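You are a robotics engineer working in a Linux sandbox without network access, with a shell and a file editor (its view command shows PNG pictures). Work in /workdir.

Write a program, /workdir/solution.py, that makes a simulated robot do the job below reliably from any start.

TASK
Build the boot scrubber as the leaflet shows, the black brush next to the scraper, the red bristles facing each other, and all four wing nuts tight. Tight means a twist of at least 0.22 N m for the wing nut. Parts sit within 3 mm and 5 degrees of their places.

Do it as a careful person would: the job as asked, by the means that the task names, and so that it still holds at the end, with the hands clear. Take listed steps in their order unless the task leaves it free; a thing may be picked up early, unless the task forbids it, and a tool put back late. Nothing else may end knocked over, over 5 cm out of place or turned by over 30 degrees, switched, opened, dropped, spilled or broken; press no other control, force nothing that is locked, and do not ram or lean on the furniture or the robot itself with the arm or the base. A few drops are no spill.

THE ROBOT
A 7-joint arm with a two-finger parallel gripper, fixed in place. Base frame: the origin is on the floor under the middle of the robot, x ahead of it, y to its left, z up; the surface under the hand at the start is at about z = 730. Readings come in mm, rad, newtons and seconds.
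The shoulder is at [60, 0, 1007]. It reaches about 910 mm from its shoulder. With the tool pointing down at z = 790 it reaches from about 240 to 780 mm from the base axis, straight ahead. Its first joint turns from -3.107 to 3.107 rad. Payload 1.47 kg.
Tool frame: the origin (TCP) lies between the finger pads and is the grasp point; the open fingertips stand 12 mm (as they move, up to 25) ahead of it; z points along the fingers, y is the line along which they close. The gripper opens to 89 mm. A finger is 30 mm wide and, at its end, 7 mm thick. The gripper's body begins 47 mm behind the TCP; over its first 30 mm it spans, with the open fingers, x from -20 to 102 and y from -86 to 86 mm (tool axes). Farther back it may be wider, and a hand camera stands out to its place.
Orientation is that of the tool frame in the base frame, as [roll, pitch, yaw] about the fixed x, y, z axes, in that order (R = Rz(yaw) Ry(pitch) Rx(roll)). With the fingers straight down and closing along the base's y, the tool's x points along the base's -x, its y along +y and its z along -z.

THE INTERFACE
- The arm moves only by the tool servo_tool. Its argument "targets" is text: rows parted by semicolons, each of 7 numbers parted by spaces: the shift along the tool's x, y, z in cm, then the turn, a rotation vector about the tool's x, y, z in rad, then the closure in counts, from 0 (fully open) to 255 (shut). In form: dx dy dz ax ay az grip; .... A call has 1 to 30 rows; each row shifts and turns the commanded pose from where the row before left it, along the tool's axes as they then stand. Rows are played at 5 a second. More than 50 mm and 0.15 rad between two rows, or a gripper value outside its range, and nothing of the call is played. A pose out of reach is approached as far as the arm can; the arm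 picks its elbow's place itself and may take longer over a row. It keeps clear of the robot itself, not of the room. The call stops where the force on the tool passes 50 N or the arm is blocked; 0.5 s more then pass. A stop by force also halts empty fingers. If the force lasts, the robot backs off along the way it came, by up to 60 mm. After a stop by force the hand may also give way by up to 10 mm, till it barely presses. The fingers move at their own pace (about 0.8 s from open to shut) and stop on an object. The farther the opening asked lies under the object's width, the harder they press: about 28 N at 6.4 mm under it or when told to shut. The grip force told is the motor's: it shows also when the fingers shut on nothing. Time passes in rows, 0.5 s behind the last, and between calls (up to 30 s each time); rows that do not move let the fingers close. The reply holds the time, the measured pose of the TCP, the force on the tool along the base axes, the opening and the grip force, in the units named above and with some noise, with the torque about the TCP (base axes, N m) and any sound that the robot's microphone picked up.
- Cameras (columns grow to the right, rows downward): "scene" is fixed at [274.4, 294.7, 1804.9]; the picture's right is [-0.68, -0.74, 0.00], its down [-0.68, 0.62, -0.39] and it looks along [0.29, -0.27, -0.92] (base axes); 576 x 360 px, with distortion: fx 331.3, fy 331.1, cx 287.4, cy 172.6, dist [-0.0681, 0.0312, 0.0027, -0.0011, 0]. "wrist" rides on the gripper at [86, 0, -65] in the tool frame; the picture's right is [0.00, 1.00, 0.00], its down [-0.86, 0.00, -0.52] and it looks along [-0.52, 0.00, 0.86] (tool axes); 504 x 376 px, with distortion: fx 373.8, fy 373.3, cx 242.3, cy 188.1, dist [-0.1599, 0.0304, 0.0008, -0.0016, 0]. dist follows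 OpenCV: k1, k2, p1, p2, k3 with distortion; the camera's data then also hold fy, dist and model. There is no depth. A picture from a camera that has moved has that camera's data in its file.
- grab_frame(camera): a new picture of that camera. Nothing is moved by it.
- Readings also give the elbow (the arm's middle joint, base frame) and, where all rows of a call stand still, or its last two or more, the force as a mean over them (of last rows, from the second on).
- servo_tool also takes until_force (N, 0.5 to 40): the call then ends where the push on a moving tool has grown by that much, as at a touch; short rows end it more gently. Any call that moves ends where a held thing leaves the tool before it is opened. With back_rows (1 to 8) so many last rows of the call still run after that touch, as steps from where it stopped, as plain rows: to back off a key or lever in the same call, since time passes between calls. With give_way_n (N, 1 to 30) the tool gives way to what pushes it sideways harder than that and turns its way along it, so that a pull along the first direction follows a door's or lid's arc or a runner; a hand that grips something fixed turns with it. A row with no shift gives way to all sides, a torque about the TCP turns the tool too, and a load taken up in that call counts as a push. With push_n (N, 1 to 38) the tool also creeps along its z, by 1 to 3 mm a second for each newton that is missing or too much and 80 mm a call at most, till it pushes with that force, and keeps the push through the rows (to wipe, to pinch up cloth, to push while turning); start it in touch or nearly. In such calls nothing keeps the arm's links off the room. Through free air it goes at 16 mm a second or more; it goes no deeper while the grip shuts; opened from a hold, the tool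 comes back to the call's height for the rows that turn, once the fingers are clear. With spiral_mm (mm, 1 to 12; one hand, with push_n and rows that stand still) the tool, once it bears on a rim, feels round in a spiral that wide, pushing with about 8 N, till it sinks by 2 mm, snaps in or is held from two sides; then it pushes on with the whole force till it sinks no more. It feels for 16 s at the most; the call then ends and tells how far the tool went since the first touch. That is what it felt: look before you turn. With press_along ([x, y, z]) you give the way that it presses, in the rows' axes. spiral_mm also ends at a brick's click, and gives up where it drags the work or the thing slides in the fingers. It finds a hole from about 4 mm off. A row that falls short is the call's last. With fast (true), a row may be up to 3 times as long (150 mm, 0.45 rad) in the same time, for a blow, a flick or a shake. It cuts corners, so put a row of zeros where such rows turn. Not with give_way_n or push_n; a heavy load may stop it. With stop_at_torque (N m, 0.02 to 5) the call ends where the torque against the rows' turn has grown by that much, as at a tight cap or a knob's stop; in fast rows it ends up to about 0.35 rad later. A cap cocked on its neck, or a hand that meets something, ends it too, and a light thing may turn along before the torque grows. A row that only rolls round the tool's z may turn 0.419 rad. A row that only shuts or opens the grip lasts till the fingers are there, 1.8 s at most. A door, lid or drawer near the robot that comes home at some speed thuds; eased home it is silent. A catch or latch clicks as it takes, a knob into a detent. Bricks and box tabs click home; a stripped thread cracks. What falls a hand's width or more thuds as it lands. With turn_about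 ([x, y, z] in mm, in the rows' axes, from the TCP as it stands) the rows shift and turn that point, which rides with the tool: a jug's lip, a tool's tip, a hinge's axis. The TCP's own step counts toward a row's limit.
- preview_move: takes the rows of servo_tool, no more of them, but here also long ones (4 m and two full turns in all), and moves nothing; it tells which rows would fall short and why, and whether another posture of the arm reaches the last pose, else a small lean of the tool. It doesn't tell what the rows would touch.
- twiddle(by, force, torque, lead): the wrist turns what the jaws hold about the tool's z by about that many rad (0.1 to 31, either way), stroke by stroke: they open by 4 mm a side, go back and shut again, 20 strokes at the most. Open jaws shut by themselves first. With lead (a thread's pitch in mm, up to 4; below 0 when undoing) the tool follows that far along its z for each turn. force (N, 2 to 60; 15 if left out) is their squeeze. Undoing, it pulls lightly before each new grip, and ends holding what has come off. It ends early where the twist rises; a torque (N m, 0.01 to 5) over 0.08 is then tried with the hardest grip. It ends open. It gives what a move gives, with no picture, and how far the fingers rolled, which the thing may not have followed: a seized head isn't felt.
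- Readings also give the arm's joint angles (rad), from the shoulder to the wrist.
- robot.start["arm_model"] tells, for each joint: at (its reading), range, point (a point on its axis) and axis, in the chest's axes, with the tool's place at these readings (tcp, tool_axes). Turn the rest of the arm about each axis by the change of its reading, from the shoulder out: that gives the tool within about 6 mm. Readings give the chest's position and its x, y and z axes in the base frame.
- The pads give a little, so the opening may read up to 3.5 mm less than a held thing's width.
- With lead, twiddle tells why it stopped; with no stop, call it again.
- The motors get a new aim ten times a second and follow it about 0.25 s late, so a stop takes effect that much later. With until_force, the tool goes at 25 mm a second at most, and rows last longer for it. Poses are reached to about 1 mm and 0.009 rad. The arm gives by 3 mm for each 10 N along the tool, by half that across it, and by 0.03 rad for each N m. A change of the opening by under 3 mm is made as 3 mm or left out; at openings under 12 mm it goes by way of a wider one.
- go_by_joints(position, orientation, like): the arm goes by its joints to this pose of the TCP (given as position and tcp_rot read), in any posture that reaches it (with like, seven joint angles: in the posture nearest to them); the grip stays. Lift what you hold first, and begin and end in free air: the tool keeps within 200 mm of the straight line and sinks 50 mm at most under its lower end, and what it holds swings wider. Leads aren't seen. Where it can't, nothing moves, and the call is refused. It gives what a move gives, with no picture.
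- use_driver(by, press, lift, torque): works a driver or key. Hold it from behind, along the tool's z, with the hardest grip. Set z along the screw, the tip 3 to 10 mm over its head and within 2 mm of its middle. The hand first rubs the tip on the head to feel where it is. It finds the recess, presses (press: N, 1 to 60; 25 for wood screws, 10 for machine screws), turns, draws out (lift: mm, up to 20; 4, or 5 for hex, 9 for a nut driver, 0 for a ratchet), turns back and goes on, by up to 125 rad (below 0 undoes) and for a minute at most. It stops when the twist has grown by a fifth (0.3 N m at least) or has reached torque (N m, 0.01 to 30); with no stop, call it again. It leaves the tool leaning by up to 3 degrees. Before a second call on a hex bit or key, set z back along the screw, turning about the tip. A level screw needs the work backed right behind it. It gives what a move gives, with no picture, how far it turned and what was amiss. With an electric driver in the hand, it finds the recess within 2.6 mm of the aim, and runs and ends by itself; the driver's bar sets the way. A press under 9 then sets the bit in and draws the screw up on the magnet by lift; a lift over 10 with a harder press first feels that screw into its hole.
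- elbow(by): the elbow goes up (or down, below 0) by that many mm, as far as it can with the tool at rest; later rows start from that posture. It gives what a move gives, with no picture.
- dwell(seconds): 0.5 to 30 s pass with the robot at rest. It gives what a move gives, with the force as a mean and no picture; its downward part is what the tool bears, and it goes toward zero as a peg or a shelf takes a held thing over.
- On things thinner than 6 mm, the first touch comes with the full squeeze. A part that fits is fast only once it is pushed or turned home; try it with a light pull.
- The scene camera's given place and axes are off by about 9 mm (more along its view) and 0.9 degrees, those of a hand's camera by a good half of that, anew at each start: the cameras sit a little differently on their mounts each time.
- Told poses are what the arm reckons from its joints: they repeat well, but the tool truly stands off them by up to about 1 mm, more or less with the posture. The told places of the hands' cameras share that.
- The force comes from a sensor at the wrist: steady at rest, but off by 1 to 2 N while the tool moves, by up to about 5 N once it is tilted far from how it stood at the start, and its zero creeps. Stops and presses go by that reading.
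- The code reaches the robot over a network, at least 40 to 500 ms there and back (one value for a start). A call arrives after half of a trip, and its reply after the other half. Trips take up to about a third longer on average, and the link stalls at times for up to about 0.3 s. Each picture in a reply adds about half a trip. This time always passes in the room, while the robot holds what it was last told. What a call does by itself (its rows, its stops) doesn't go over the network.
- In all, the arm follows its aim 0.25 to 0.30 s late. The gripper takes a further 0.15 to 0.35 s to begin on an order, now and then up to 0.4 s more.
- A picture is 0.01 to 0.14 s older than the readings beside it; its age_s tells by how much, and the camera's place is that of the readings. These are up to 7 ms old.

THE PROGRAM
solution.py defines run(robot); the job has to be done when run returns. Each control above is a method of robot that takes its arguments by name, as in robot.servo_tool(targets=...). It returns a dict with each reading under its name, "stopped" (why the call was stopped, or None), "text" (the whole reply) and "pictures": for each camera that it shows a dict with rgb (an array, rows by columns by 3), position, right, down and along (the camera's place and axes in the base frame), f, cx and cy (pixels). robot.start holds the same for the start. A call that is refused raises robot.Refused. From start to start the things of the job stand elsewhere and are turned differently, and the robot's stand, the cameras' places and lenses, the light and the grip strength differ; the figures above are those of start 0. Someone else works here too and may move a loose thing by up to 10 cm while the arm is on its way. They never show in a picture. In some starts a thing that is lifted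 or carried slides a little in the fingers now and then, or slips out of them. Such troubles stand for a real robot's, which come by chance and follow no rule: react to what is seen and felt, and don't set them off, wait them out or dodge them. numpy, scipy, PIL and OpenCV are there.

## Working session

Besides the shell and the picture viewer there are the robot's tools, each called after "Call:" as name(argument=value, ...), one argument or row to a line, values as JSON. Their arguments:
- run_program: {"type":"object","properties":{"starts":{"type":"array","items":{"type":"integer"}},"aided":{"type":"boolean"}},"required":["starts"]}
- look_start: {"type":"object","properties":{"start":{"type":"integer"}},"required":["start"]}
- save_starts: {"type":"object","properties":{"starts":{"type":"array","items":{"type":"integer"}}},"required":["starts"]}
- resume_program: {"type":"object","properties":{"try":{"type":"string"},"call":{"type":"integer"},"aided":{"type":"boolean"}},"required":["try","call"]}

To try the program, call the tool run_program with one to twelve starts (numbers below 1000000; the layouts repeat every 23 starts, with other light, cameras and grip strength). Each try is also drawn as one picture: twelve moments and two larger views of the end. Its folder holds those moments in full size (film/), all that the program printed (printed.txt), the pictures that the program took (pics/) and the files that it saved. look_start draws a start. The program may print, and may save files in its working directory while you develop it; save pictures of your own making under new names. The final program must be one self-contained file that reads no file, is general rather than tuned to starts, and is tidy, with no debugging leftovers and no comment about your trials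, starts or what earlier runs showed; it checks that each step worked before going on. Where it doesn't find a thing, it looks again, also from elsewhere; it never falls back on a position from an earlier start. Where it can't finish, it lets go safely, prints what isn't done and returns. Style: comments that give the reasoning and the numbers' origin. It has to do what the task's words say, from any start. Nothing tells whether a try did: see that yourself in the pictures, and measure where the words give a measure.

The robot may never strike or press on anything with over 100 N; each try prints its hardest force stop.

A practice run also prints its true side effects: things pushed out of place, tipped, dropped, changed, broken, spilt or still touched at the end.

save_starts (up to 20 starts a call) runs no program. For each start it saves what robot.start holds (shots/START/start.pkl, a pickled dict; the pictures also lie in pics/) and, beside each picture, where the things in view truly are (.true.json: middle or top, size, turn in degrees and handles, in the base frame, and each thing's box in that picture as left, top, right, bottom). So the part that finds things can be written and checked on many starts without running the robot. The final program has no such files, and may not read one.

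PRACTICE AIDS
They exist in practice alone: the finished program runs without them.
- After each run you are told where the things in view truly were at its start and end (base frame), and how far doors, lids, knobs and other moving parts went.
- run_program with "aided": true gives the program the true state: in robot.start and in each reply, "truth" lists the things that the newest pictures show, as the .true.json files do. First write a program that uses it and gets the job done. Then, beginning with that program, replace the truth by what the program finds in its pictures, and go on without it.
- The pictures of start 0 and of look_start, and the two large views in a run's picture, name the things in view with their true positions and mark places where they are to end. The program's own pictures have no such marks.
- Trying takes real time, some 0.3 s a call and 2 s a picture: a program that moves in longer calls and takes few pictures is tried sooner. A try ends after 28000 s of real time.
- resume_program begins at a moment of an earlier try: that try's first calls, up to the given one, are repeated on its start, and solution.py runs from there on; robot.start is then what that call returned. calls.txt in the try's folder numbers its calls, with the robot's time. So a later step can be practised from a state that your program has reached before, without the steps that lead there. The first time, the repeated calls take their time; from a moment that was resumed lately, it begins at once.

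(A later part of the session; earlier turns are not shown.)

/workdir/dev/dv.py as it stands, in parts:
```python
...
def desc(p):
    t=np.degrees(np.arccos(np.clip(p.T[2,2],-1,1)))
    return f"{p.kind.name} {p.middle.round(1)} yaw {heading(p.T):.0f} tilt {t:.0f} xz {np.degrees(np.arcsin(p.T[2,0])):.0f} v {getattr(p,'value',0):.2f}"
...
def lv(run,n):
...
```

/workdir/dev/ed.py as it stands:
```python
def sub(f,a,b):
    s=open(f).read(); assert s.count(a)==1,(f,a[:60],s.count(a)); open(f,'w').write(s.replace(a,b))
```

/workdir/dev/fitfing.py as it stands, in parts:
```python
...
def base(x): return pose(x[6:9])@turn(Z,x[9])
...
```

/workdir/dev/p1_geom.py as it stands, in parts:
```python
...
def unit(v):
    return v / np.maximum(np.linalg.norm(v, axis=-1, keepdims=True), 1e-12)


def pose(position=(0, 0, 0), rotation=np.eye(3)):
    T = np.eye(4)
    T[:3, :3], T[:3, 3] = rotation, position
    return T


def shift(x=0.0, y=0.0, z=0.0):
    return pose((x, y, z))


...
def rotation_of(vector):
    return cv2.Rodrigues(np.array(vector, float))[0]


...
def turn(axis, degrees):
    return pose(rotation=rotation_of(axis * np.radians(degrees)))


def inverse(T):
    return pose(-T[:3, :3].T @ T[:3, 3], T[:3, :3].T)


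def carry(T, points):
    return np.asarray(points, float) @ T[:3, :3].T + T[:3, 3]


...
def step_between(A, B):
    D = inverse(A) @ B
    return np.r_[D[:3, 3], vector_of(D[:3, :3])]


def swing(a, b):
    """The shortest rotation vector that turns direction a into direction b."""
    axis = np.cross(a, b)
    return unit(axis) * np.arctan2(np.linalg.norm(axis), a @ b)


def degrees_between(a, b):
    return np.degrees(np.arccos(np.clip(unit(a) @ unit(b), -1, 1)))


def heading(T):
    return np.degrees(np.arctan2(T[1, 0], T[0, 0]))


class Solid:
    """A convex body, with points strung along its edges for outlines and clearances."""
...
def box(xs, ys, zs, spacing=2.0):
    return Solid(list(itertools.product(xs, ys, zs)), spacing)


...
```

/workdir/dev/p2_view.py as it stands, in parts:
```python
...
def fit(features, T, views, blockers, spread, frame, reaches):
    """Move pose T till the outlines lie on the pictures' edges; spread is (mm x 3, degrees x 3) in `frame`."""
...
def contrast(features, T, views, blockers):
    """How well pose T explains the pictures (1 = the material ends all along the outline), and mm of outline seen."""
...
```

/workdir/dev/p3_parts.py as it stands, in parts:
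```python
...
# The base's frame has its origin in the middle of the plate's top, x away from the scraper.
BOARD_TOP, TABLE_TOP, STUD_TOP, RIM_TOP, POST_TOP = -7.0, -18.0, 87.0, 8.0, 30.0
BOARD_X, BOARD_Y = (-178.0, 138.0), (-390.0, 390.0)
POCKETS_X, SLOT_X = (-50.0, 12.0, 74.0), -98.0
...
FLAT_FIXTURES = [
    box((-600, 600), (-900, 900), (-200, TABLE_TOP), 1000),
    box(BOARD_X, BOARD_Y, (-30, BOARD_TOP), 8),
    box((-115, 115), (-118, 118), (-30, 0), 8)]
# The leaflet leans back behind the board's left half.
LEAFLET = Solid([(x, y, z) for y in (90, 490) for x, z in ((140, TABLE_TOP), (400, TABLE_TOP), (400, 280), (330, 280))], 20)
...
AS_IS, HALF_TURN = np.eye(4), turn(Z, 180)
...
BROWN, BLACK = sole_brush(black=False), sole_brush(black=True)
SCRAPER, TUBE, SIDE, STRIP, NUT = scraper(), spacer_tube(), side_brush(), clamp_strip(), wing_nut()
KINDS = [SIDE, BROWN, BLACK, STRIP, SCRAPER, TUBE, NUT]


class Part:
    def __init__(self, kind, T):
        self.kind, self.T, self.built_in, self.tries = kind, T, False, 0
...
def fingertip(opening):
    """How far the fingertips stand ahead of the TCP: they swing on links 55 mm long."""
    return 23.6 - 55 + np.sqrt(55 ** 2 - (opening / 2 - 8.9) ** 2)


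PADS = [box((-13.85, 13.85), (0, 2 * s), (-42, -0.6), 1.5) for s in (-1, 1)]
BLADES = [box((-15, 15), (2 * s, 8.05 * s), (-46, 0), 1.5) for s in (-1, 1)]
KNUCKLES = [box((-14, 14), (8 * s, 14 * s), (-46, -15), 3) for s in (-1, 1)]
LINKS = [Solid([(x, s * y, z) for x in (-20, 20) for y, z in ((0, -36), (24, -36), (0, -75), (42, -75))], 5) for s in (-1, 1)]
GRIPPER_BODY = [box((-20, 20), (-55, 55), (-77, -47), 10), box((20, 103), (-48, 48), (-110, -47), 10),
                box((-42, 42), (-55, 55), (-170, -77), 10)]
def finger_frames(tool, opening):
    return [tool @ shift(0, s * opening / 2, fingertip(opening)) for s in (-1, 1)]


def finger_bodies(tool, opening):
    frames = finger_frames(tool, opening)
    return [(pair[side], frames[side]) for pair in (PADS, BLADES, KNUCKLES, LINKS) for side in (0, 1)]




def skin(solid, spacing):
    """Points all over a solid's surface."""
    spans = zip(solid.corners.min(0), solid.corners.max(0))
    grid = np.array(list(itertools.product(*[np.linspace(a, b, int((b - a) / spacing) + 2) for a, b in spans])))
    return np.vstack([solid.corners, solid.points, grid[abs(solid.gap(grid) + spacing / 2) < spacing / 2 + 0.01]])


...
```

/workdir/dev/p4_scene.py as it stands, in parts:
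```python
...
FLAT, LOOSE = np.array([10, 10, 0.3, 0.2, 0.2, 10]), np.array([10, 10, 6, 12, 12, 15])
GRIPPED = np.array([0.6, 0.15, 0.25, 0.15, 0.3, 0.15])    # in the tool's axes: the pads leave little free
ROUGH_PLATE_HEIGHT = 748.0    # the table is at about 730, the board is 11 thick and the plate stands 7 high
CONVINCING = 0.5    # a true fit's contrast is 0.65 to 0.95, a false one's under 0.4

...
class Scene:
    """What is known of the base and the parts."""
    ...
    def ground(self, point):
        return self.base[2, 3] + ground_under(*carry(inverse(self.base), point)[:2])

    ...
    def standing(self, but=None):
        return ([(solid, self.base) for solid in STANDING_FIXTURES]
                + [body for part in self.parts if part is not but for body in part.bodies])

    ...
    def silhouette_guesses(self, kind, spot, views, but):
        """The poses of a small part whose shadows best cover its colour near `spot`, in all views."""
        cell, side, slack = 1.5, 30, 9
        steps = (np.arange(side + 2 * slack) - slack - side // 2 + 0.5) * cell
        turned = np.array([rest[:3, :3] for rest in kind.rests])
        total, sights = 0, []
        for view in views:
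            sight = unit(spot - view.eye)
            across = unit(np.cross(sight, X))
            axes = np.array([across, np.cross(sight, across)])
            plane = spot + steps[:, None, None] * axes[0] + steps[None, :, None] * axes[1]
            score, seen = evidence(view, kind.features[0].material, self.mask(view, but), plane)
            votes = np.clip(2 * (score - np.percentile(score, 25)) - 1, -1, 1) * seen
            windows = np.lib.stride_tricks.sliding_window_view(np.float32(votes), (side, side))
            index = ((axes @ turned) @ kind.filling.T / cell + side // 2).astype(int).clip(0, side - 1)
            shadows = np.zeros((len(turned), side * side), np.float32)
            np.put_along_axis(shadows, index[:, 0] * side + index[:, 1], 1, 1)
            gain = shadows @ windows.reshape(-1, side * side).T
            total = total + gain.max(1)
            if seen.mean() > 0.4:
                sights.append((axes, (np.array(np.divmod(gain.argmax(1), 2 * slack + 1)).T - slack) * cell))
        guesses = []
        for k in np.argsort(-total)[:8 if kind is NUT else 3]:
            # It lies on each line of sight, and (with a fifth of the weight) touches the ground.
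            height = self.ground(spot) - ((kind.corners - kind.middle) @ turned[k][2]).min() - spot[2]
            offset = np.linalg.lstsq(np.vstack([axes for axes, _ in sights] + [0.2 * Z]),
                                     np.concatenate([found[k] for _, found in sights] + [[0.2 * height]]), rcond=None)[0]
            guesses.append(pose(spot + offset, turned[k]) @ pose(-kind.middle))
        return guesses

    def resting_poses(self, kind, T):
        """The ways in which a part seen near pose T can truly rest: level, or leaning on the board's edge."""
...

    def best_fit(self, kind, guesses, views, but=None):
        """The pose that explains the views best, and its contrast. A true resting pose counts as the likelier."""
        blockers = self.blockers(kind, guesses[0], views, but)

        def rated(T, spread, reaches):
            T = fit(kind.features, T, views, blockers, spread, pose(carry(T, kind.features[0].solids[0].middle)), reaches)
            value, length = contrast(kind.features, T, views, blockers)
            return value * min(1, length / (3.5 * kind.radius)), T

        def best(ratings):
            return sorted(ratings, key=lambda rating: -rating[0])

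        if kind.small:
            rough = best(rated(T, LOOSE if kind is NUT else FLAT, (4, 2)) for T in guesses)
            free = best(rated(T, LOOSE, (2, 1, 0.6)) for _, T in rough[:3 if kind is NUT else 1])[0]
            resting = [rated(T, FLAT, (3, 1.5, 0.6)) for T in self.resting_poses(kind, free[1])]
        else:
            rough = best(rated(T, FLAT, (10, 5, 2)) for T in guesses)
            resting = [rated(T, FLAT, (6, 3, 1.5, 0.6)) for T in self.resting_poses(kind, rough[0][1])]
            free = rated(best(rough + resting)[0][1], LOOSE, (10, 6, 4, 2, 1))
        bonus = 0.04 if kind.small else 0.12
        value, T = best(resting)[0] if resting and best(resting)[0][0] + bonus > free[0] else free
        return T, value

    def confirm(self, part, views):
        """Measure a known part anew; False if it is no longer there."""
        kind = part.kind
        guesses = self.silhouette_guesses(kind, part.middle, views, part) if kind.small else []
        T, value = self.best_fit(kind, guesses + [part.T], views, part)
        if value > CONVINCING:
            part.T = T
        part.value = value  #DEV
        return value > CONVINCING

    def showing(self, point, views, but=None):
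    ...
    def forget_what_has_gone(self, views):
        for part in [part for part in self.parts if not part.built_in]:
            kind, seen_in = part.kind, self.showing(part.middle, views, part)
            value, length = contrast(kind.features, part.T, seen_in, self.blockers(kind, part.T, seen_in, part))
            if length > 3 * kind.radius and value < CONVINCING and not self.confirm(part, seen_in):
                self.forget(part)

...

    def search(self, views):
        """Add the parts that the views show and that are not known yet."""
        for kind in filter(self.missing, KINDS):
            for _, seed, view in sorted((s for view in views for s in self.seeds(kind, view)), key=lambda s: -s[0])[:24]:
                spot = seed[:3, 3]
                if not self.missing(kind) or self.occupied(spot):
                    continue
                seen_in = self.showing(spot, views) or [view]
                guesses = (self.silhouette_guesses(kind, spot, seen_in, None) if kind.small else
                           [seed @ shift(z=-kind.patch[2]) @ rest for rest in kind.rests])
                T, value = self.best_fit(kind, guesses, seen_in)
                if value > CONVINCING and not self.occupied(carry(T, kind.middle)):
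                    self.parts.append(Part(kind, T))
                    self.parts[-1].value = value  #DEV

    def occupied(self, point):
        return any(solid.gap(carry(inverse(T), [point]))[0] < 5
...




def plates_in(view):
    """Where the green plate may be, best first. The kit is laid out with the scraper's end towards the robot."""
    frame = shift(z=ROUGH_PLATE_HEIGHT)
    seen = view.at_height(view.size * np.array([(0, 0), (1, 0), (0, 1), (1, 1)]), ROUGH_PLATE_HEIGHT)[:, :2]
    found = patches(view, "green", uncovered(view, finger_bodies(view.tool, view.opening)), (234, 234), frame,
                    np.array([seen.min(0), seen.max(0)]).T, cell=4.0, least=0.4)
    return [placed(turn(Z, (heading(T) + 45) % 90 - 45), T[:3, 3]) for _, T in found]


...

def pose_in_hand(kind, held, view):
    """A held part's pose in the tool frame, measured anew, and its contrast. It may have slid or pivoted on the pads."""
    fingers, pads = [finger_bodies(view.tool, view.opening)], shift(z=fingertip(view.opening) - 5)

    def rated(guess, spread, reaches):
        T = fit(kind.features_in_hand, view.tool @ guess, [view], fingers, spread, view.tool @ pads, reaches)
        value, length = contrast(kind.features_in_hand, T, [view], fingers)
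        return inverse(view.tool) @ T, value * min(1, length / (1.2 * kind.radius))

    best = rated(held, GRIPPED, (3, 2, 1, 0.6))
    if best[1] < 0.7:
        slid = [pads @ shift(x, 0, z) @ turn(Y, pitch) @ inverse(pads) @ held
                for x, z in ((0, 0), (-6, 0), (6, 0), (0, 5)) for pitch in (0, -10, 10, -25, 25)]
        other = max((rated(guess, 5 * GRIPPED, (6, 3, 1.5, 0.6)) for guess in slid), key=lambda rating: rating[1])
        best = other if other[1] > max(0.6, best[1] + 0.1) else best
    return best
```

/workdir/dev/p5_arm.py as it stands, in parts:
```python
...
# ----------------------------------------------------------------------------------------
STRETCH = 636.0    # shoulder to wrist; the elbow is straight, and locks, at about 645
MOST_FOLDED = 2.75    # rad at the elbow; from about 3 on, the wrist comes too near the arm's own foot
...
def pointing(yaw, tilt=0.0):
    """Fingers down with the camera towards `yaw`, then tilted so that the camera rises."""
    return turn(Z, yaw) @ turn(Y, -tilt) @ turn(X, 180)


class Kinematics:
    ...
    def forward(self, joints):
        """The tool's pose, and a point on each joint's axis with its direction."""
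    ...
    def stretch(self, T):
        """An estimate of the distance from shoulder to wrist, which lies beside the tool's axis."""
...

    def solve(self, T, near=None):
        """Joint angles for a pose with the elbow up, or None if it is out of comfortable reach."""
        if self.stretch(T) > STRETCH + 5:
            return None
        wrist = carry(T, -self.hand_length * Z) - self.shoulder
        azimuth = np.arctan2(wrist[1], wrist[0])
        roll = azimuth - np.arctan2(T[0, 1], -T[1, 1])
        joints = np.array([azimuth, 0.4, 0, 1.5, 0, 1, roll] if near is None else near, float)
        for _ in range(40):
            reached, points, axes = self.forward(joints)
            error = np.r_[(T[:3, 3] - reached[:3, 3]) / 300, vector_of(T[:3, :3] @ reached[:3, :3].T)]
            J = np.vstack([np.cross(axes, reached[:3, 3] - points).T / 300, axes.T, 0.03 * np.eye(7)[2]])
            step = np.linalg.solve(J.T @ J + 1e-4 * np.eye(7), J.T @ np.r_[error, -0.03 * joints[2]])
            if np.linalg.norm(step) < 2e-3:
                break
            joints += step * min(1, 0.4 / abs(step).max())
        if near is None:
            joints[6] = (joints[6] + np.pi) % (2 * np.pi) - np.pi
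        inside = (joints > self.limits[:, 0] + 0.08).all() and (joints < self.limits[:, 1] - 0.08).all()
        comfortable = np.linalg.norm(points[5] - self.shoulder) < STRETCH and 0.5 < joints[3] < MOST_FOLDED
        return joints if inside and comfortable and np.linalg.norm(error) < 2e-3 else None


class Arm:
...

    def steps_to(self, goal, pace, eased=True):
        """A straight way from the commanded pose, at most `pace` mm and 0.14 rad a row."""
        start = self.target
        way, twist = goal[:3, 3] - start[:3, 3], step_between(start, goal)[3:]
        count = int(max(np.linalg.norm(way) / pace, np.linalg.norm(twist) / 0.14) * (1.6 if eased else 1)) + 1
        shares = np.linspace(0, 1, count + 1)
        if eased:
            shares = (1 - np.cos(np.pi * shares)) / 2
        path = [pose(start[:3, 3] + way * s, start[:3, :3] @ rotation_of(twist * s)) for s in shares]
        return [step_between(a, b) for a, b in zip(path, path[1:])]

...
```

View /workdir/pics/t.png

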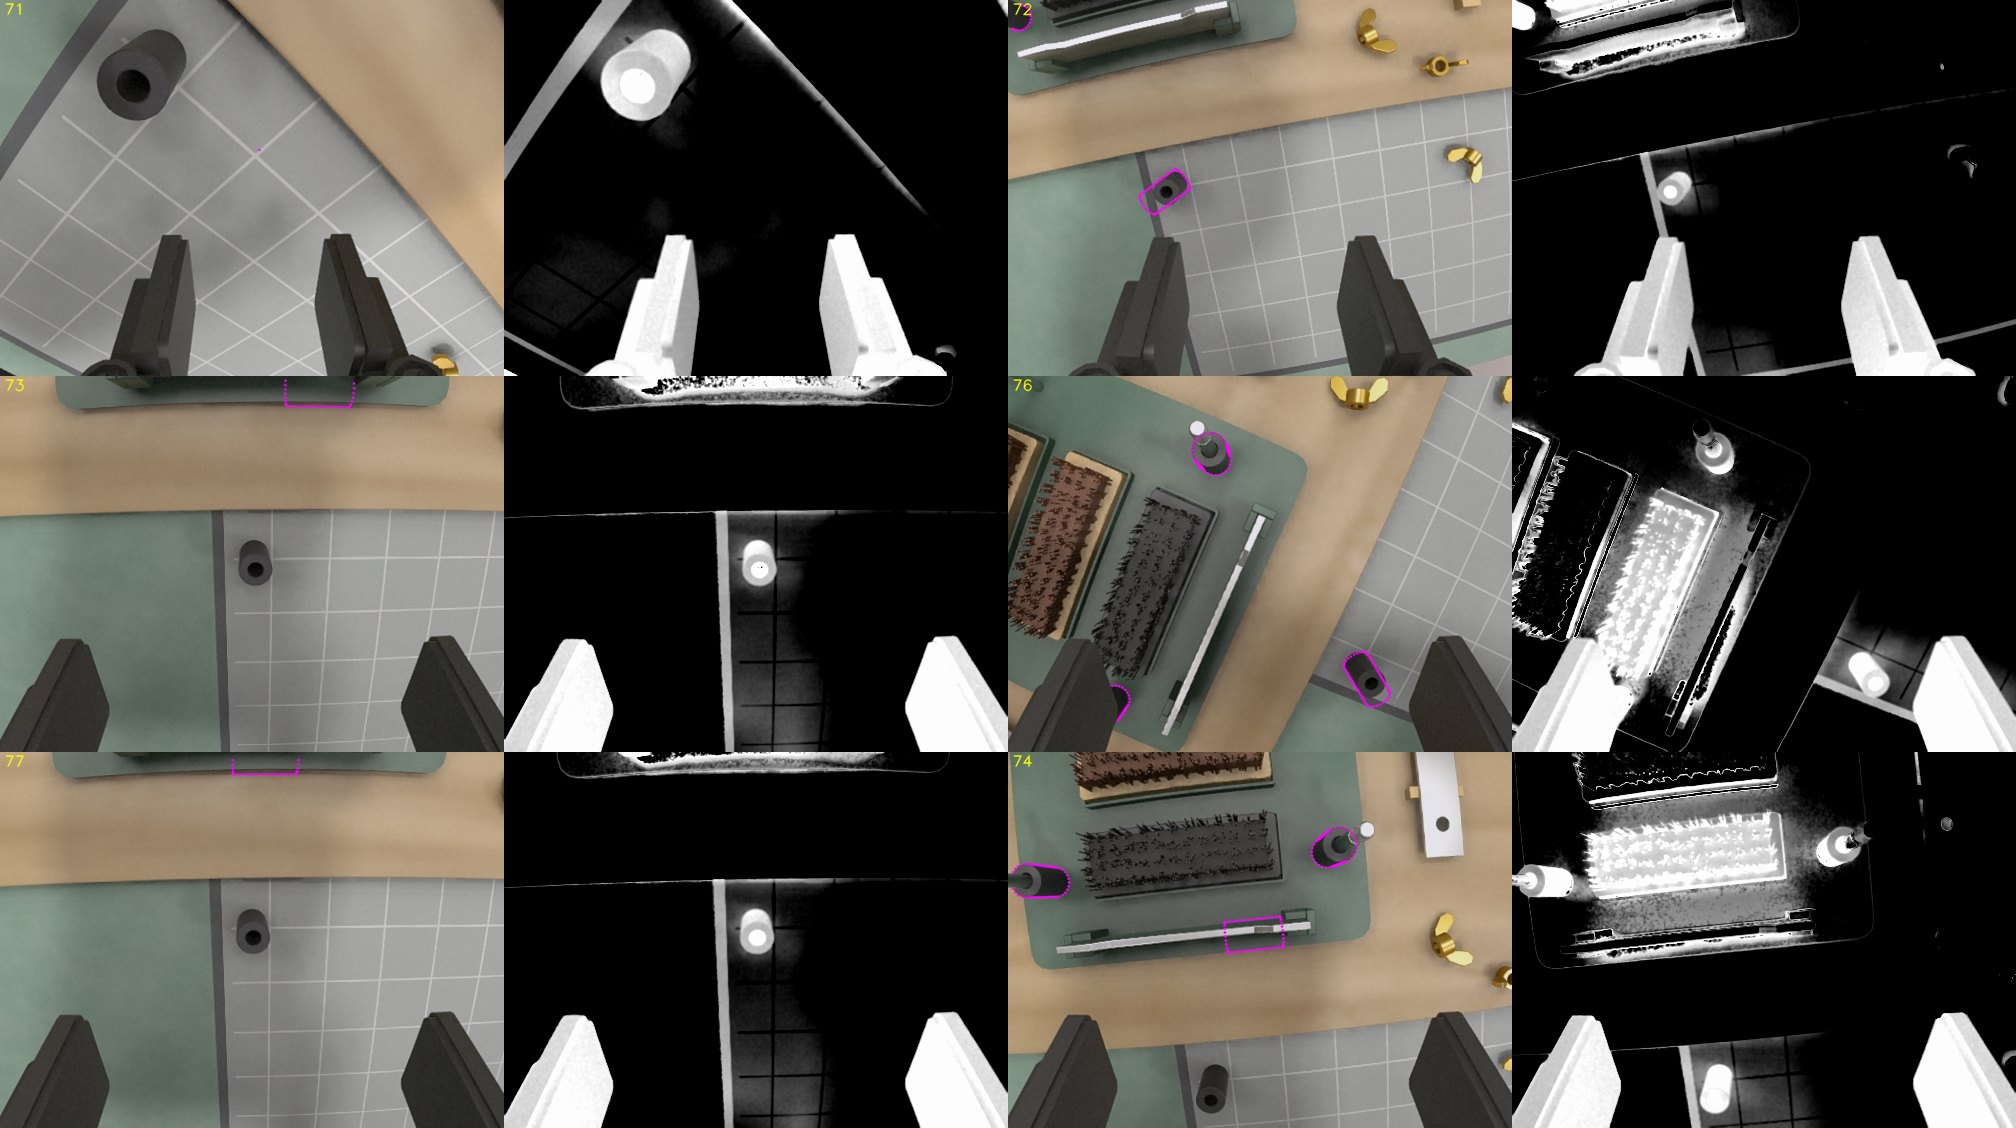

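```bash
cd /workdir/dev; python3 - <<'E'
from ed import sub
# ---- parts
sub('p3_parts.py','-7.0, -18.0, 87.0, 8.0, 30.0','-7.0, -18.0, 87.0, 10.0, 30.0')
sub('p3_parts.py','''    box((-115, 115), (-118, 118), (-30, 0), 8)]''','''    box((-115, 115), (-118, 118), (-30, 0), 8)] + [box((x - 25, x + 25), (-65, 65), (0, RIM_TOP), 8) for x in POCKETS_X]''')
sub('p3_parts.py','''GRIPPER_BODY = ''','''# The outer links' elbows stand out farthest; they were felt out against a built-in side brush.
ELBOWS = [Solid([(x, s * y, z) for x in (-13, 13) for y, z in ((20, -50), (31, -54), (50, -65), (55, -72), (55, -90), (20, -90))], 4)
          for s in (-1, 1)]
GRIPPER_BODY = ''')
sub('p3_parts.py','''

def skin(solid''','''def skin(solid''')
# ---- scene
sub('p4_scene.py','''CONVINCING = 0.5    # a true fit's contrast is 0.65 to 0.95, a false one's under 0.4''',
'''# A true fit's contrast is mostly 0.7 to 1, a false one's under 0.6; what was found once is believed more readily.
CONVINCING, STILL_THERE = 0.68, 0.5''')
sub('p4_scene.py','''            votes = np.clip(2 * (score - np.percentile(score, 25)) - 1, -1, 1) * seen
''','''            low, high = np.percentile(score * seen, (30, 97))
            votes = np.clip(2 * (score - low) / max(high - low, 0.7) - 1, -1, 1) * seen
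''')
sub('p4_scene.py','''        for k in np.argsort(-total)[:8 if kind is NUT else 3]:''','''        for k in {0, *np.argsort(-total)[:8 if kind is NUT else 3]}:    # upright is always worth a try''')
sub('p4_scene.py','''            resting = [rated(T, FLAT, (3, 1.5, 0.6)) for T in self.resting_poses(kind, free[1])]
''','''            poses = self.resting_poses(kind, free[1]) or self.grounded(kind, free[1], views[0].eye)
            resting = [rated(T, FLAT, (3, 1.5, 0.6)) for T in poses]
''')
sub('p4_scene.py','''        bonus = 0.04 if kind.small else 0.12
        value, T = best(resting)[0] if resting and best(resting)[0][0] + bonus > free[0] else free
        return T, value
''','''        enough = free[0] - 0.04 if kind.small else min(free[0] - 0.12, 0.6)
        value, T = best(resting)[0] if resting and best(resting)[0][0] > enough else free
        return T, value
''')
sub('p4_scene.py','''    def best_fit(self''','''    def grounded(self, kind, T, eye):
        """One view hardly tells distance: a pose that floats or is sunk, slid along the line of sight to the ground."""
        sight, start = unit(carry(T, kind.middle) - eye), T
        for _ in range(3):
            gap = min(point[2] - min(self.ground(point + 2 * way) for way in (X, -X, Y, -Y)) for point in carry(T, kind.corners))
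            T = pose(-sight * gap / sight[2]) @ T
        return [T] if abs(T[2, 3] - start[2, 3]) > 1.5 else []

    def best_fit(self''')
sub('p4_scene.py','''        if value > CONVINCING:
            part.T = T
        part.value = value  #DEV
        return value > CONVINCING
''','''        if value > STILL_THERE:
            part.T = T
        part.value = value  #DEV
        return value > STILL_THERE
''')
sub('p4_scene.py','length > 3 * kind.radius and value < CONVINCING and','length > 3 * kind.radius and value < STILL_THERE and')
sub('p4_scene.py','''    def search(self, views):''','''    def search(self, views, least=CONVINCING):''')
sub('p4_scene.py','if value > CONVINCING and not self.occupied(carry','if value > least and not self.occupied(carry')
sub('p4_scene.py','''



def plates_in''','''

def plates_in''')
s=open('p4_scene.py').read(); s=s[:s.index('def pose_in_hand')]+'''def pose_in_hand(kind, held, view):
    """A held part's pose in the tool frame, measured anew; None if it is not as expected, and no slide explains that."""
    fingers, pads = [finger_bodies(view.tool, view.opening)], shift(z=fingertip(view.opening) - 5)

    def rated(guess, spread, reaches):
        T = fit(kind.features_in_hand, view.tool @ guess, [view], fingers, spread, view.tool @ pads, reaches)
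        return (*contrast(kind.features_in_hand, T, [view], fingers), inverse(view.tool) @ T)

    value, length, T = rated(held, GRIPPED, (3, 2, 1, 0.6))
    view.rating = value, length  #DEV
    if length < 12:    # too little of it shows to tell anything
        return held
    if value > STILL_THERE:
        return T
    # Its weight draws it down the pads, and may pivot it on them.
    down = view.tool[:3, :3].T @ -Z * (1, 0, 1)
    slid = [pose(way * down) @ pads @ turn(Y, pitch) @ inverse(pads) @ held for way in (0, 3, 6, 10) for pitch in (0, -8, 8, -20, 20)]
    ratings = [rated(guess, GRIPPED * (1.5, 1, 6, 1, 15, 1), (5, 3, 1.5, 0.6)) for guess in slid]
    value, _, T = max(ratings, key=lambda rating: rating[0] * min(1, rating[1] / (0.7 * length)))
    view.rating += value,  #DEV
    return T if value > CONVINCING else None
'''
open('p4_scene.py','w').write(s)
# ---- arm
sub('p5_arm.py','STRETCH = 636.0 ','STRETCH = 639.0 ')
sub('p5_arm.py','''    def solve(self, T, near=None):
        """Joint angles for a pose with the elbow up, or None if it is out of comfortable reach."""
        if self.stretch(T) > STRETCH + 5:''','''    def solve(self, T, near=None, spare=0.0):
        """Joint angles for a pose with the elbow up, or None if it is not in reach with so many mm to spare."""
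        if self.stretch(T) > STRETCH - spare + 5:''')
sub('p5_arm.py','< STRETCH and 0.5 < joints[3] < MOST_FOLDED','< STRETCH - spare and 0.5 < joints[3] < MOST_FOLDED - spare / 60')
sub('p5_arm.py','''    def steps_to(self, goal, pace, eased=True):
        """A straight way from the commanded pose, at most `pace` mm and 0.14 rad a row."""
        start = self.target
''','''    def steps_to(self, goal, pace, eased=True):
        """A straight way from the commanded pose, at most `pace` mm and 0.14 rad a row."""
        start = self.target
''')
E
cat > p6_plan.py <<'E'
# ----------------------------------------------------------------------------------------
# Choosing grasps. The hand always comes and goes from above, so a map of heights tells
# whether there is room for it.
# ----------------------------------------------------------------------------------------
RELEASE = 9.0    # mm by which the fingers open to let go
SPARE = 4.0    # mm of reach that a plan leaves for later corrections
WRIST_RADIUS = 55.0
FINGER_POINTS = [np.vstack([PADS[s].points[::2], BLADES[s].points[::2], KNUCKLES[s].points, skin(LINKS[s], 5), skin(ELBOWS[s], 5)])
                 for s in (0, 1)]
BODY_POINTS = np.vstack([skin(solid, 11) for solid in GRIPPER_BODY])
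PAD_FACE = np.array([(x, 0, z) for x in np.linspace(-15, 15, 31) for z in np.linspace(-40, 0, 41)])


def finger_points(tool, opening):
    return np.vstack([carry(frame, points) for frame, points in zip(finger_frames(tool, opening), FINGER_POINTS)])


class Relief:
    CORNER, SHAPE = np.array([150.0, -850.0]), (950, 1700)    # one cell a millimetre

    def __init__(self, bodies, floor):
        self.heights, self.widened = np.full(self.SHAPE, floor, np.float32), {}
        for solid, T in bodies:
            corners = carry(T, solid.corners)[:, :2] - self.CORNER
            low, high = (np.clip(c, 0, self.SHAPE).astype(int) for c in (corners.min(0), corners.max(0) + 2))
            cells = np.stack(np.meshgrid(np.arange(low[0], high[0]), np.arange(low[1], high[1]), indexing="ij"), -1)
            planes = solid.planes @ inverse(T)
            slope = np.where(abs(planes[:, 2]) < 1e-6, 1e-6, planes[:, 2])
            z = -((cells + self.CORNER) @ planes[:, :2].T + planes[:, 3]) / slope
            top, bottom = z[..., slope > 0].min(-1), z[..., slope < 0].max(-1)
            patch = self.heights[low[0]:high[0], low[1]:high[1]]
            np.maximum(patch, np.where(top > bottom, top, floor), out=patch)

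    def under(self, points, margin):
        """The greatest height within `margin` mm of each point."""
        if margin not in self.widened:
            shape = cv2.MORPH_ELLIPSE if margin < 10 else cv2.MORPH_RECT
            self.widened[margin] = cv2.dilate(self.heights, cv2.getStructuringElement(shape, (2 * margin + 1,) * 2))
        i, j = np.clip(points[..., :2] - self.CORNER + 0.5, 0, np.array(self.SHAPE) - 1).astype(int).T
        return self.widened[margin][i, j].T

    def room(self, points, margin):
        return (points[:, 2] - self.under(points, margin)).min()

    def hand_room(self, tool, opening):
        """How far the hand could sink before its fingers touch, or its body comes within 5 mm of anything."""
        return min(self.room(finger_points(tool, opening), 2), self.room(carry(tool, BODY_POINTS), 6) - 5)


# A way to hold a part: the tool's pose, the part's width there, and the opening to arrive with. With a
# `grounded` one the fingertips feel for the ground to get enough of the part. A `rough` one may shift the
# part as it closes, and is only good for laying it elsewhere.
Grasp = namedtuple("Grasp", "tool width opening cost grounded rough", defaults=(False, False))
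# A grasp, and where the part is taken with it: its place in the scrubber, or a spot to be put down at.
Plan = namedtuple("Plan", "grasp goal final")


def pinch(frame, yaw, tilt, width, low, high, roll=0, back=0):
    """The tool's pose that closes along the frame's y, with the pads centred on its heights from low to high."""
    hand = turn(X, roll) @ pointing(yaw, tilt)
    faces = np.vstack([carry(hand, PAD_FACE + s * (width / 2 + 8) * Y) for s in (-1, 1)])
    bottom = faces[:, 2].min()
    x = faces[faces[:, 2] - bottom <= high - low, 0].mean()
    y = np.tan(np.radians(roll)) * (bottom + (high - low) / 2)
    return frame @ shift(-x, y, low - bottom) @ hand @ shift(back, 0, -fingertip(width))


def lean_of(part):
    """Degrees from standing as it is built in; a tube may stand on either end."""
    lean = degrees_between(part.T[:3, 2], Z)
    return min(lean, 180 - lean) if part.kind is TUBE else lean


def stood_up(part):
    """The pose of a part after it has righted itself."""
    axis = part.T[:3, 2]
    return pose(part.middle, rotation_of(swing(axis, Z * np.sign(axis[2]))) @ part.T[:3, :3]) @ pose(-part.kind.middle)


def level_frame(point, across):
    return pose(point) @ turn(Z, np.degrees(np.arctan2(-across[0], across[1])))


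def grasps_of_long_part(part, ground):
    # Middle and width across, the heights for the fingertips, the highest that the pads can press on, and
    # the farthest grip from the middle.
    y, width, lows, high, farthest = {
        BROWN: (0, 40, (6, 10), 15.5, 54), BLACK: (0, 40, (6, 10), 15.5, 54), SCRAPER: (0, 4, (25, 32), 44, 18),
        SIDE: (13.5, 57, (12, 18), 31, 72), STRIP: (0, 28, (-3,), 3, 54)}[part.kind]
    grounded = part.kind is STRIP and part.T[2, 3] - ground < 5
    for offset, yaw, tilt in itertools.product(range(-farthest, farthest + 1, 18), (0, 180), range(-30, 31, 5)):
        frame, cost = part.T @ shift(offset, y), abs(tilt) + 0.4 * abs(offset) + 0.8 * max(0, abs(offset) - 36)
        for room, extra in ((18, 0), (10, 15)):
            if abs(tilt) <= (5 if part.kind is STRIP else 30):
                for low in lows:
                    yield Grasp(pinch(frame, yaw, tilt, width, 0 if grounded else low, high), width, width + room,
                                cost + extra + 5 * (low - lows[0]), grounded)
            if part.kind is STRIP and tilt == 0 and not grounded:
                # Beside a built-in side brush there is only room for a hand that leans away from it.
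                for roll in (-11, -8, -5, 5, 8, 11):
                    low = -3 - 0.45 * abs(roll)
                    yield Grasp(pinch(frame, yaw, 0, width, low, 3 - low, roll), width, width + room, cost + extra + 4 * abs(roll))
        if part.kind in (BROWN, BLACK) and tilt % 10 == 0 and abs(offset) <= 36:
            # Beyond the reach of an upright hand, it leans sideways and takes the brush by its edges.
            for roll in (-32, -26, -20, -14, -8, 8, 14, 20, 26, 32):
                yield Grasp(pinch(frame, yaw, tilt, 44, 2.5, 30, roll), 44, 70, 100 + cost + 2 * abs(roll), rough=True)


def grasps_of_tube(part, ground):
    if lean_of(part) < 45:
        frame = part.T if part.T[2, 2] > 0 else part.T @ TUBE.twins[1]
        for yaw, tilt, room in itertools.product(range(0, 360, 15), (0, 10, 20), (18, 10)):
            yield Grasp(pinch(frame @ turn(Z, yaw - heading(frame)), 0, tilt, 20, 20, 36), 20, 20 + room, tilt + 18 - room)
    else:
        axis = part.T[:3, 2]
        for way, tilt, room in itertools.product((-1, 1), (-25, -20, -15, 0, 20), (18, 10)):
            # The end towards the camera will be its top, and is held so that the fingers stay off the ground then.
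            frame = level_frame(part.middle + 5 * way * axis, np.cross(Z, way * axis))
            yield Grasp(pinch(frame, 0, tilt, 20, -8, 2), 20, 20 + room, abs(tilt + 22) + 18 - room)
    yield from rough_grasps(part, ground)


def grasps_of_nut(part, ground):
    if lean_of(part) < 25:
        # Flat on both wings, just above the boss.
        for yaw, tilt in itertools.product((0, 180), (0, 3, -3, 6, -6, 9, -9)):
            yield Grasp(pinch(part.T, yaw, tilt, 3, 11.5, 20), 3, 18, 2 * abs(tilt))
    tips = carry(part.T, WING_TIPS)
    span = tips[1] - tips[0]
    if abs(span[2]) < 22 and lean_of(part) > 25:
        # From wing tip to wing tip. One of them lies on the ground, so the pads' whole edge has to.
        width, depth = np.hypot(*span[:2]) + 1, tips[:, 2].min() - tips[:, 2].mean() - 5
        for yaw, skew, back, room in itertools.product((0, 180), (0, -10, 10), (9, 0, -9), (12, 7)):
            frame = level_frame(tips.mean(0), span) @ turn(Z, skew)
            yield Grasp(pinch(frame, yaw, 0, width, depth, 5, back=back), width, width + room,
                        30 + 2 * abs(skew) + 12 - room + (9 - back) / 2, grounded=True)
    yield from rough_grasps(part, ground)


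def rough_grasps(part, ground):
    """Any level pinch that gets a small part out of a tight place."""
    points = carry(part.T, part.kind.filling + part.kind.middle)
    flattest = part.T[:3, 2] if abs(part.T[2, 2]) < 0.7 else part.T[:3, 0]
    bottom, top = max(points[:, 2].min(), ground) + 1.5, points[:, 2].max()
    for yaw, skew in itertools.product((0, 90, 180, 270), (0, -15, 15, -30, 30)):
        frame = level_frame(part.middle * (1, 1, 0), flattest) @ turn(Z, yaw + skew)
        x, y, z = carry(inverse(frame), points).T
        for back, low in itertools.product((0, -8, 8, -13, 13), np.arange(bottom, top - 5, 3.5)[:5]):
            beside, pressed = y[(abs(x - back) < 17) & (z > low - 2)], y[(abs(x - back) < 13) & (z > low + 2.5)]
            if len(pressed) > 0.2 * len(points) and np.ptp(pressed) > np.ptp(beside) - 3:
                width, middle = np.ptp(pressed) + 1, (pressed.min() + pressed.max()) / 2
                tool = frame @ shift(back, middle, low + fingertip(width)) @ pointing(0)
                yield Grasp(tool, width, width + 12, 100 + abs(skew) + abs(back) + 3 * (low - bottom), rough=True)


class Planner:
    # How far a part may be let go above its seat: the rest of its way is guided.
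    DROP = {BROWN: 5.5, BLACK: 5.5, SCRAPER: 3, TUBE: 16, SIDE: 6, STRIP: 6, NUT: 2}

    def __init__(self, scene, kinematics, part, tool):
        self.scene, self.kinematics, self.part, self.tool = scene, kinematics, part, tool
        floor = scene.base[2, 3] + TABLE_TOP
        bodies = scene.standing(but=part) + [(solid, scene.base) for solid in FLAT_FIXTURES + [LEAFLET]]
        self.others, self.everything = Relief(bodies, floor), Relief(bodies + part.bodies, floor)

    def reachable(self, tool, spare=SPARE):
        joints = self.kinematics.solve(tool, spare=spare)
        return joints is not None and self.others.room(self.kinematics.forward(joints)[1][5:], 45) > WRIST_RADIUS

    def grasps(self, rough):
        """The ways in which the hand can get at the part, cheapest first."""
        part, found = self.part, []
        source = {TUBE: grasps_of_tube, NUT: grasps_of_nut}.get(part.kind, grasps_of_long_part)
        for grasp in source(part, self.scene.ground(part.middle)):
            if grasp.rough and not rough and part.kind.small:
                break
            if grasp.rough != rough or self.kinematics.stretch(grasp.tool) > STRETCH - SPARE:
                continue
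            room = min(self.everything.hand_room(grasp.tool, grasp.opening), self.others.hand_room(grasp.tool, grasp.width))
            if grasp.grounded and -6.5 < room < 1:
                grasp = grasp._replace(tool=shift(z=-room) @ grasp.tool)
                if not self.gets_enough(grasp):
                    continue
            elif room < 1:
                continue
            else:
                grasp = grasp._replace(grounded=False)
            narrow = self.everything.room(finger_points(grasp.tool, grasp.opening), 5) < -2
            found.append(grasp._replace(cost=grasp.cost + 25 * narrow))
        found.sort(key=lambda grasp: grasp.cost + self.detour(grasp.tool))
        return list(itertools.islice((grasp for grasp in found if self.reachable(grasp.tool)), 40))

    def detour(self, tool):
        """Keeps the choice from flitting between grasps that are about as good as each other."""
        angle = np.degrees(np.linalg.norm(step_between(self.tool, tool)[3:]))
        return min(angle, 12) + angle / 30

    def gets_enough(self, grasp):
        """Whether the pads of a grounded grasp reach down to the edges that they are to press on."""
        edges = WING_TIPS if self.part.kind is NUT else [(0, y, -1) for y in (-14, 14)]
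        return carry(inverse(grasp.tool) @ self.part.T, edges)[:, 2].max() < fingertip(grasp.width) + 2.5

    def drop(self, tool, width):
        """How far above its seat a part has to be let go for the hand to have room."""
        return max(0, -min(self.others.hand_room(tool, width), self.others.hand_room(tool, width + RELEASE)))

    def can_build_in(self, held, width, goal, spare=SPARE):
        tool = goal @ inverse(held)
        if degrees_between(tool[:3, 2], -Z) > 35 or self.kinematics.stretch(tool) > STRETCH - spare:
            return False
        hover = shift(z=self.scene.base[2, 3] + ENTRY[self.part.kind] + 15 - goal[2, 3]) @ tool
        return (self.drop(tool, width) <= self.DROP[self.part.kind] + (SPARE - spare) / 2
                and self.reachable(tool, spare) and self.reachable(hover, spare))

    def ways_in(self, held, width, seats):
        """The poses at its seats which the part can be given when it is held so, handiest first."""
        kind = self.part.kind
        spins = [turn(Z, angle) for angle in range(0, 360, 15)] if kind.small else [AS_IS]
        goals = [seat @ spin @ twin for seat in seats for spin in spins for twin in kind.twins[:1 if kind is NUT else 2]]
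        goals.sort(key=lambda goal: self.awkwardness(goal @ inverse(held)))
        return (goal for goal in goals if self.can_build_in(held, width, goal))

    def awkwardness(self, tool):
        """Degrees by which the camera is turned from pointing away from the robot."""
        return degrees_between(tool[:3, 0] * (1, 1, 0), (tool[:3, 3] - self.kinematics.shoulder) * (1, 1, 0))

    def free_spots(self):
        """A few level places with room all round, near the robot and within the board's width."""
        spots = carry(self.scene.base, [(x, y, 0) for x in range(-300, -120, 15) for y in range(-300, 301, 20)])
        spots[:, 2] = [self.scene.ground(spot) for spot in spots]
        reach = 40 if self.part.kind.small else int(self.part.kind.radius) + 12
        level = self.others.under(spots, reach) < spots[:, 2] + 1
        level &= [all(self.scene.ground(spot + 0.8 * reach * way) == spot[2] for way in (X, -X, Y, -Y)) for spot in spots]
        handy = self.part.middle * (0, 0.7, 0) + 480 * X
        return sorted(spots[level], key=lambda spot: np.linalg.norm((spot - handy)[:2]))[:30:6]

    def ways_down(self, held, width, spots, leans):
        """Poses on the spots in which the held part can be put down, leaning by one of the given angles."""
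        kind, current = self.part.kind, self.part.T
        up = -Z if kind is TUBE and (held[0, 2] < 0 if lean_of(self.part) > 45 else current[2, 2] < 0) else Z
        righting = swing(current[:3, :3] @ up, Z)
        if lean_of(self.part) > 150:    # on its head: over about the line of closing, so that the camera rises
            righting = np.linalg.norm(righting) * (current @ inverse(held))[:3, 1]
        for lean, spot in itertools.product(leans, spots):
            rotation = pose(rotation=rotation_of(righting - unit(righting) * np.radians(lean)) @ current[:3, :3])
            goals = []
            for yaw in range(0, 360, 20):
                goal = turn(Z, yaw) @ rotation
                corners = carry(goal, kind.corners)
                goals.append(pose(spot - (*carry(goal, kind.middle)[:2], corners[:, 2].min())) @ goal)
            for goal in sorted(goals, key=lambda goal: self.awkwardness(goal @ inverse(held))):
                tool = goal @ inverse(held)
                if self.drop(tool, width) < 1.5 and self.reachable(tool) and self.reachable(shift(z=120) @ tool):
                    yield goal

    def leans(self, rough):
        """The leans to put the part down at: the first ones leave it standing, the last only lay it elsewhere."""
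        lean = lean_of(self.part)
        if not self.part.kind.small or lean < 25:
            return [(0,), (lean,)]
        if lean > 150:
            return [(lean - 60, lean - 45, lean - 30)]
        # A nut stands up by itself from 45 degrees, a tube from 29.
        return [(lean,)] if rough else [(15, 20, 25) if self.part.kind is NUT else (0, 5), (lean,)]

    def plan(self, seats):
        """Straight into a seat if that can be done, else by way of a free spot; None if the part can't be got at."""
        grasps = self.grasps(rough=False)
        for grasp in grasps if lean_of(self.part) < 25 else []:
            for goal in self.ways_in(inverse(grasp.tool) @ self.part.T, grasp.width, seats):
                return Plan(grasp, goal, True)
        spots = self.free_spots()
        for rough in (False, True):
            grasps = self.grasps(rough) if rough else grasps
            for leans, grasp in itertools.product(self.leans(rough), grasps[:8]):
                for goal in self.ways_down(inverse(grasp.tool) @ self.part.T, grasp.width, spots, leans):
                    return Plan(grasp, goal, False)
        return None
E
python3 - <<'E'
from ed import sub
sub('p3_parts.py','''KINDS = [SIDE, BROWN, BLACK, STRIP, SCRAPER, TUBE, NUT]
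''','''KINDS = [SIDE, BROWN, BLACK, STRIP, SCRAPER, TUBE, NUT]
WING_TIPS = [(-19.3, 0, 15), (19.3, 0, 15)]
# From how high each kind of part is guided into its seat.
ENTRY = {BROWN: RIM_TOP, BLACK: RIM_TOP, SCRAPER: POST_TOP, TUBE: STUD_TOP, SIDE: STUD_TOP, STRIP: STUD_TOP, NUT: STUD_TOP}
''')
E
cat > t_.py <<'E'
from dv import *
import time
for n in (71,72,73,76,77):
    v=lv('012_start20',n); S=Scene(v.B); S.parts=[p for p in v.parts if p.kind is not TUBE or p.T[2,3]>745 and abs(p.T[2,2])>.99 and p.T[0,3]>600]
    k=len(S.parts); S.search([v]); print(n,[desc(p) for p in S.parts[k:]])
E
python3 t_.py
```

```text
71 ['spacer tube [459.9  -8.6 747.9] yaw 4 tilt 0 xz -0 v 0.95']
72 ['spacer tube [459.8  -9.  747.9] yaw -1 tilt 0 xz -0 v 0.85']
73 ['spacer tube [460.1  -9.2 747.9] yaw -1 tilt 0 xz -0 v 1.00']
76 ['spacer tube [459.4  -8.9 747.9] yaw 2 tilt 0 xz -0 v 0.89']
77 ['spacer tube [459.8  -8.9 747.9] yaw -1 tilt 0 xz -0 v 0.99']
```

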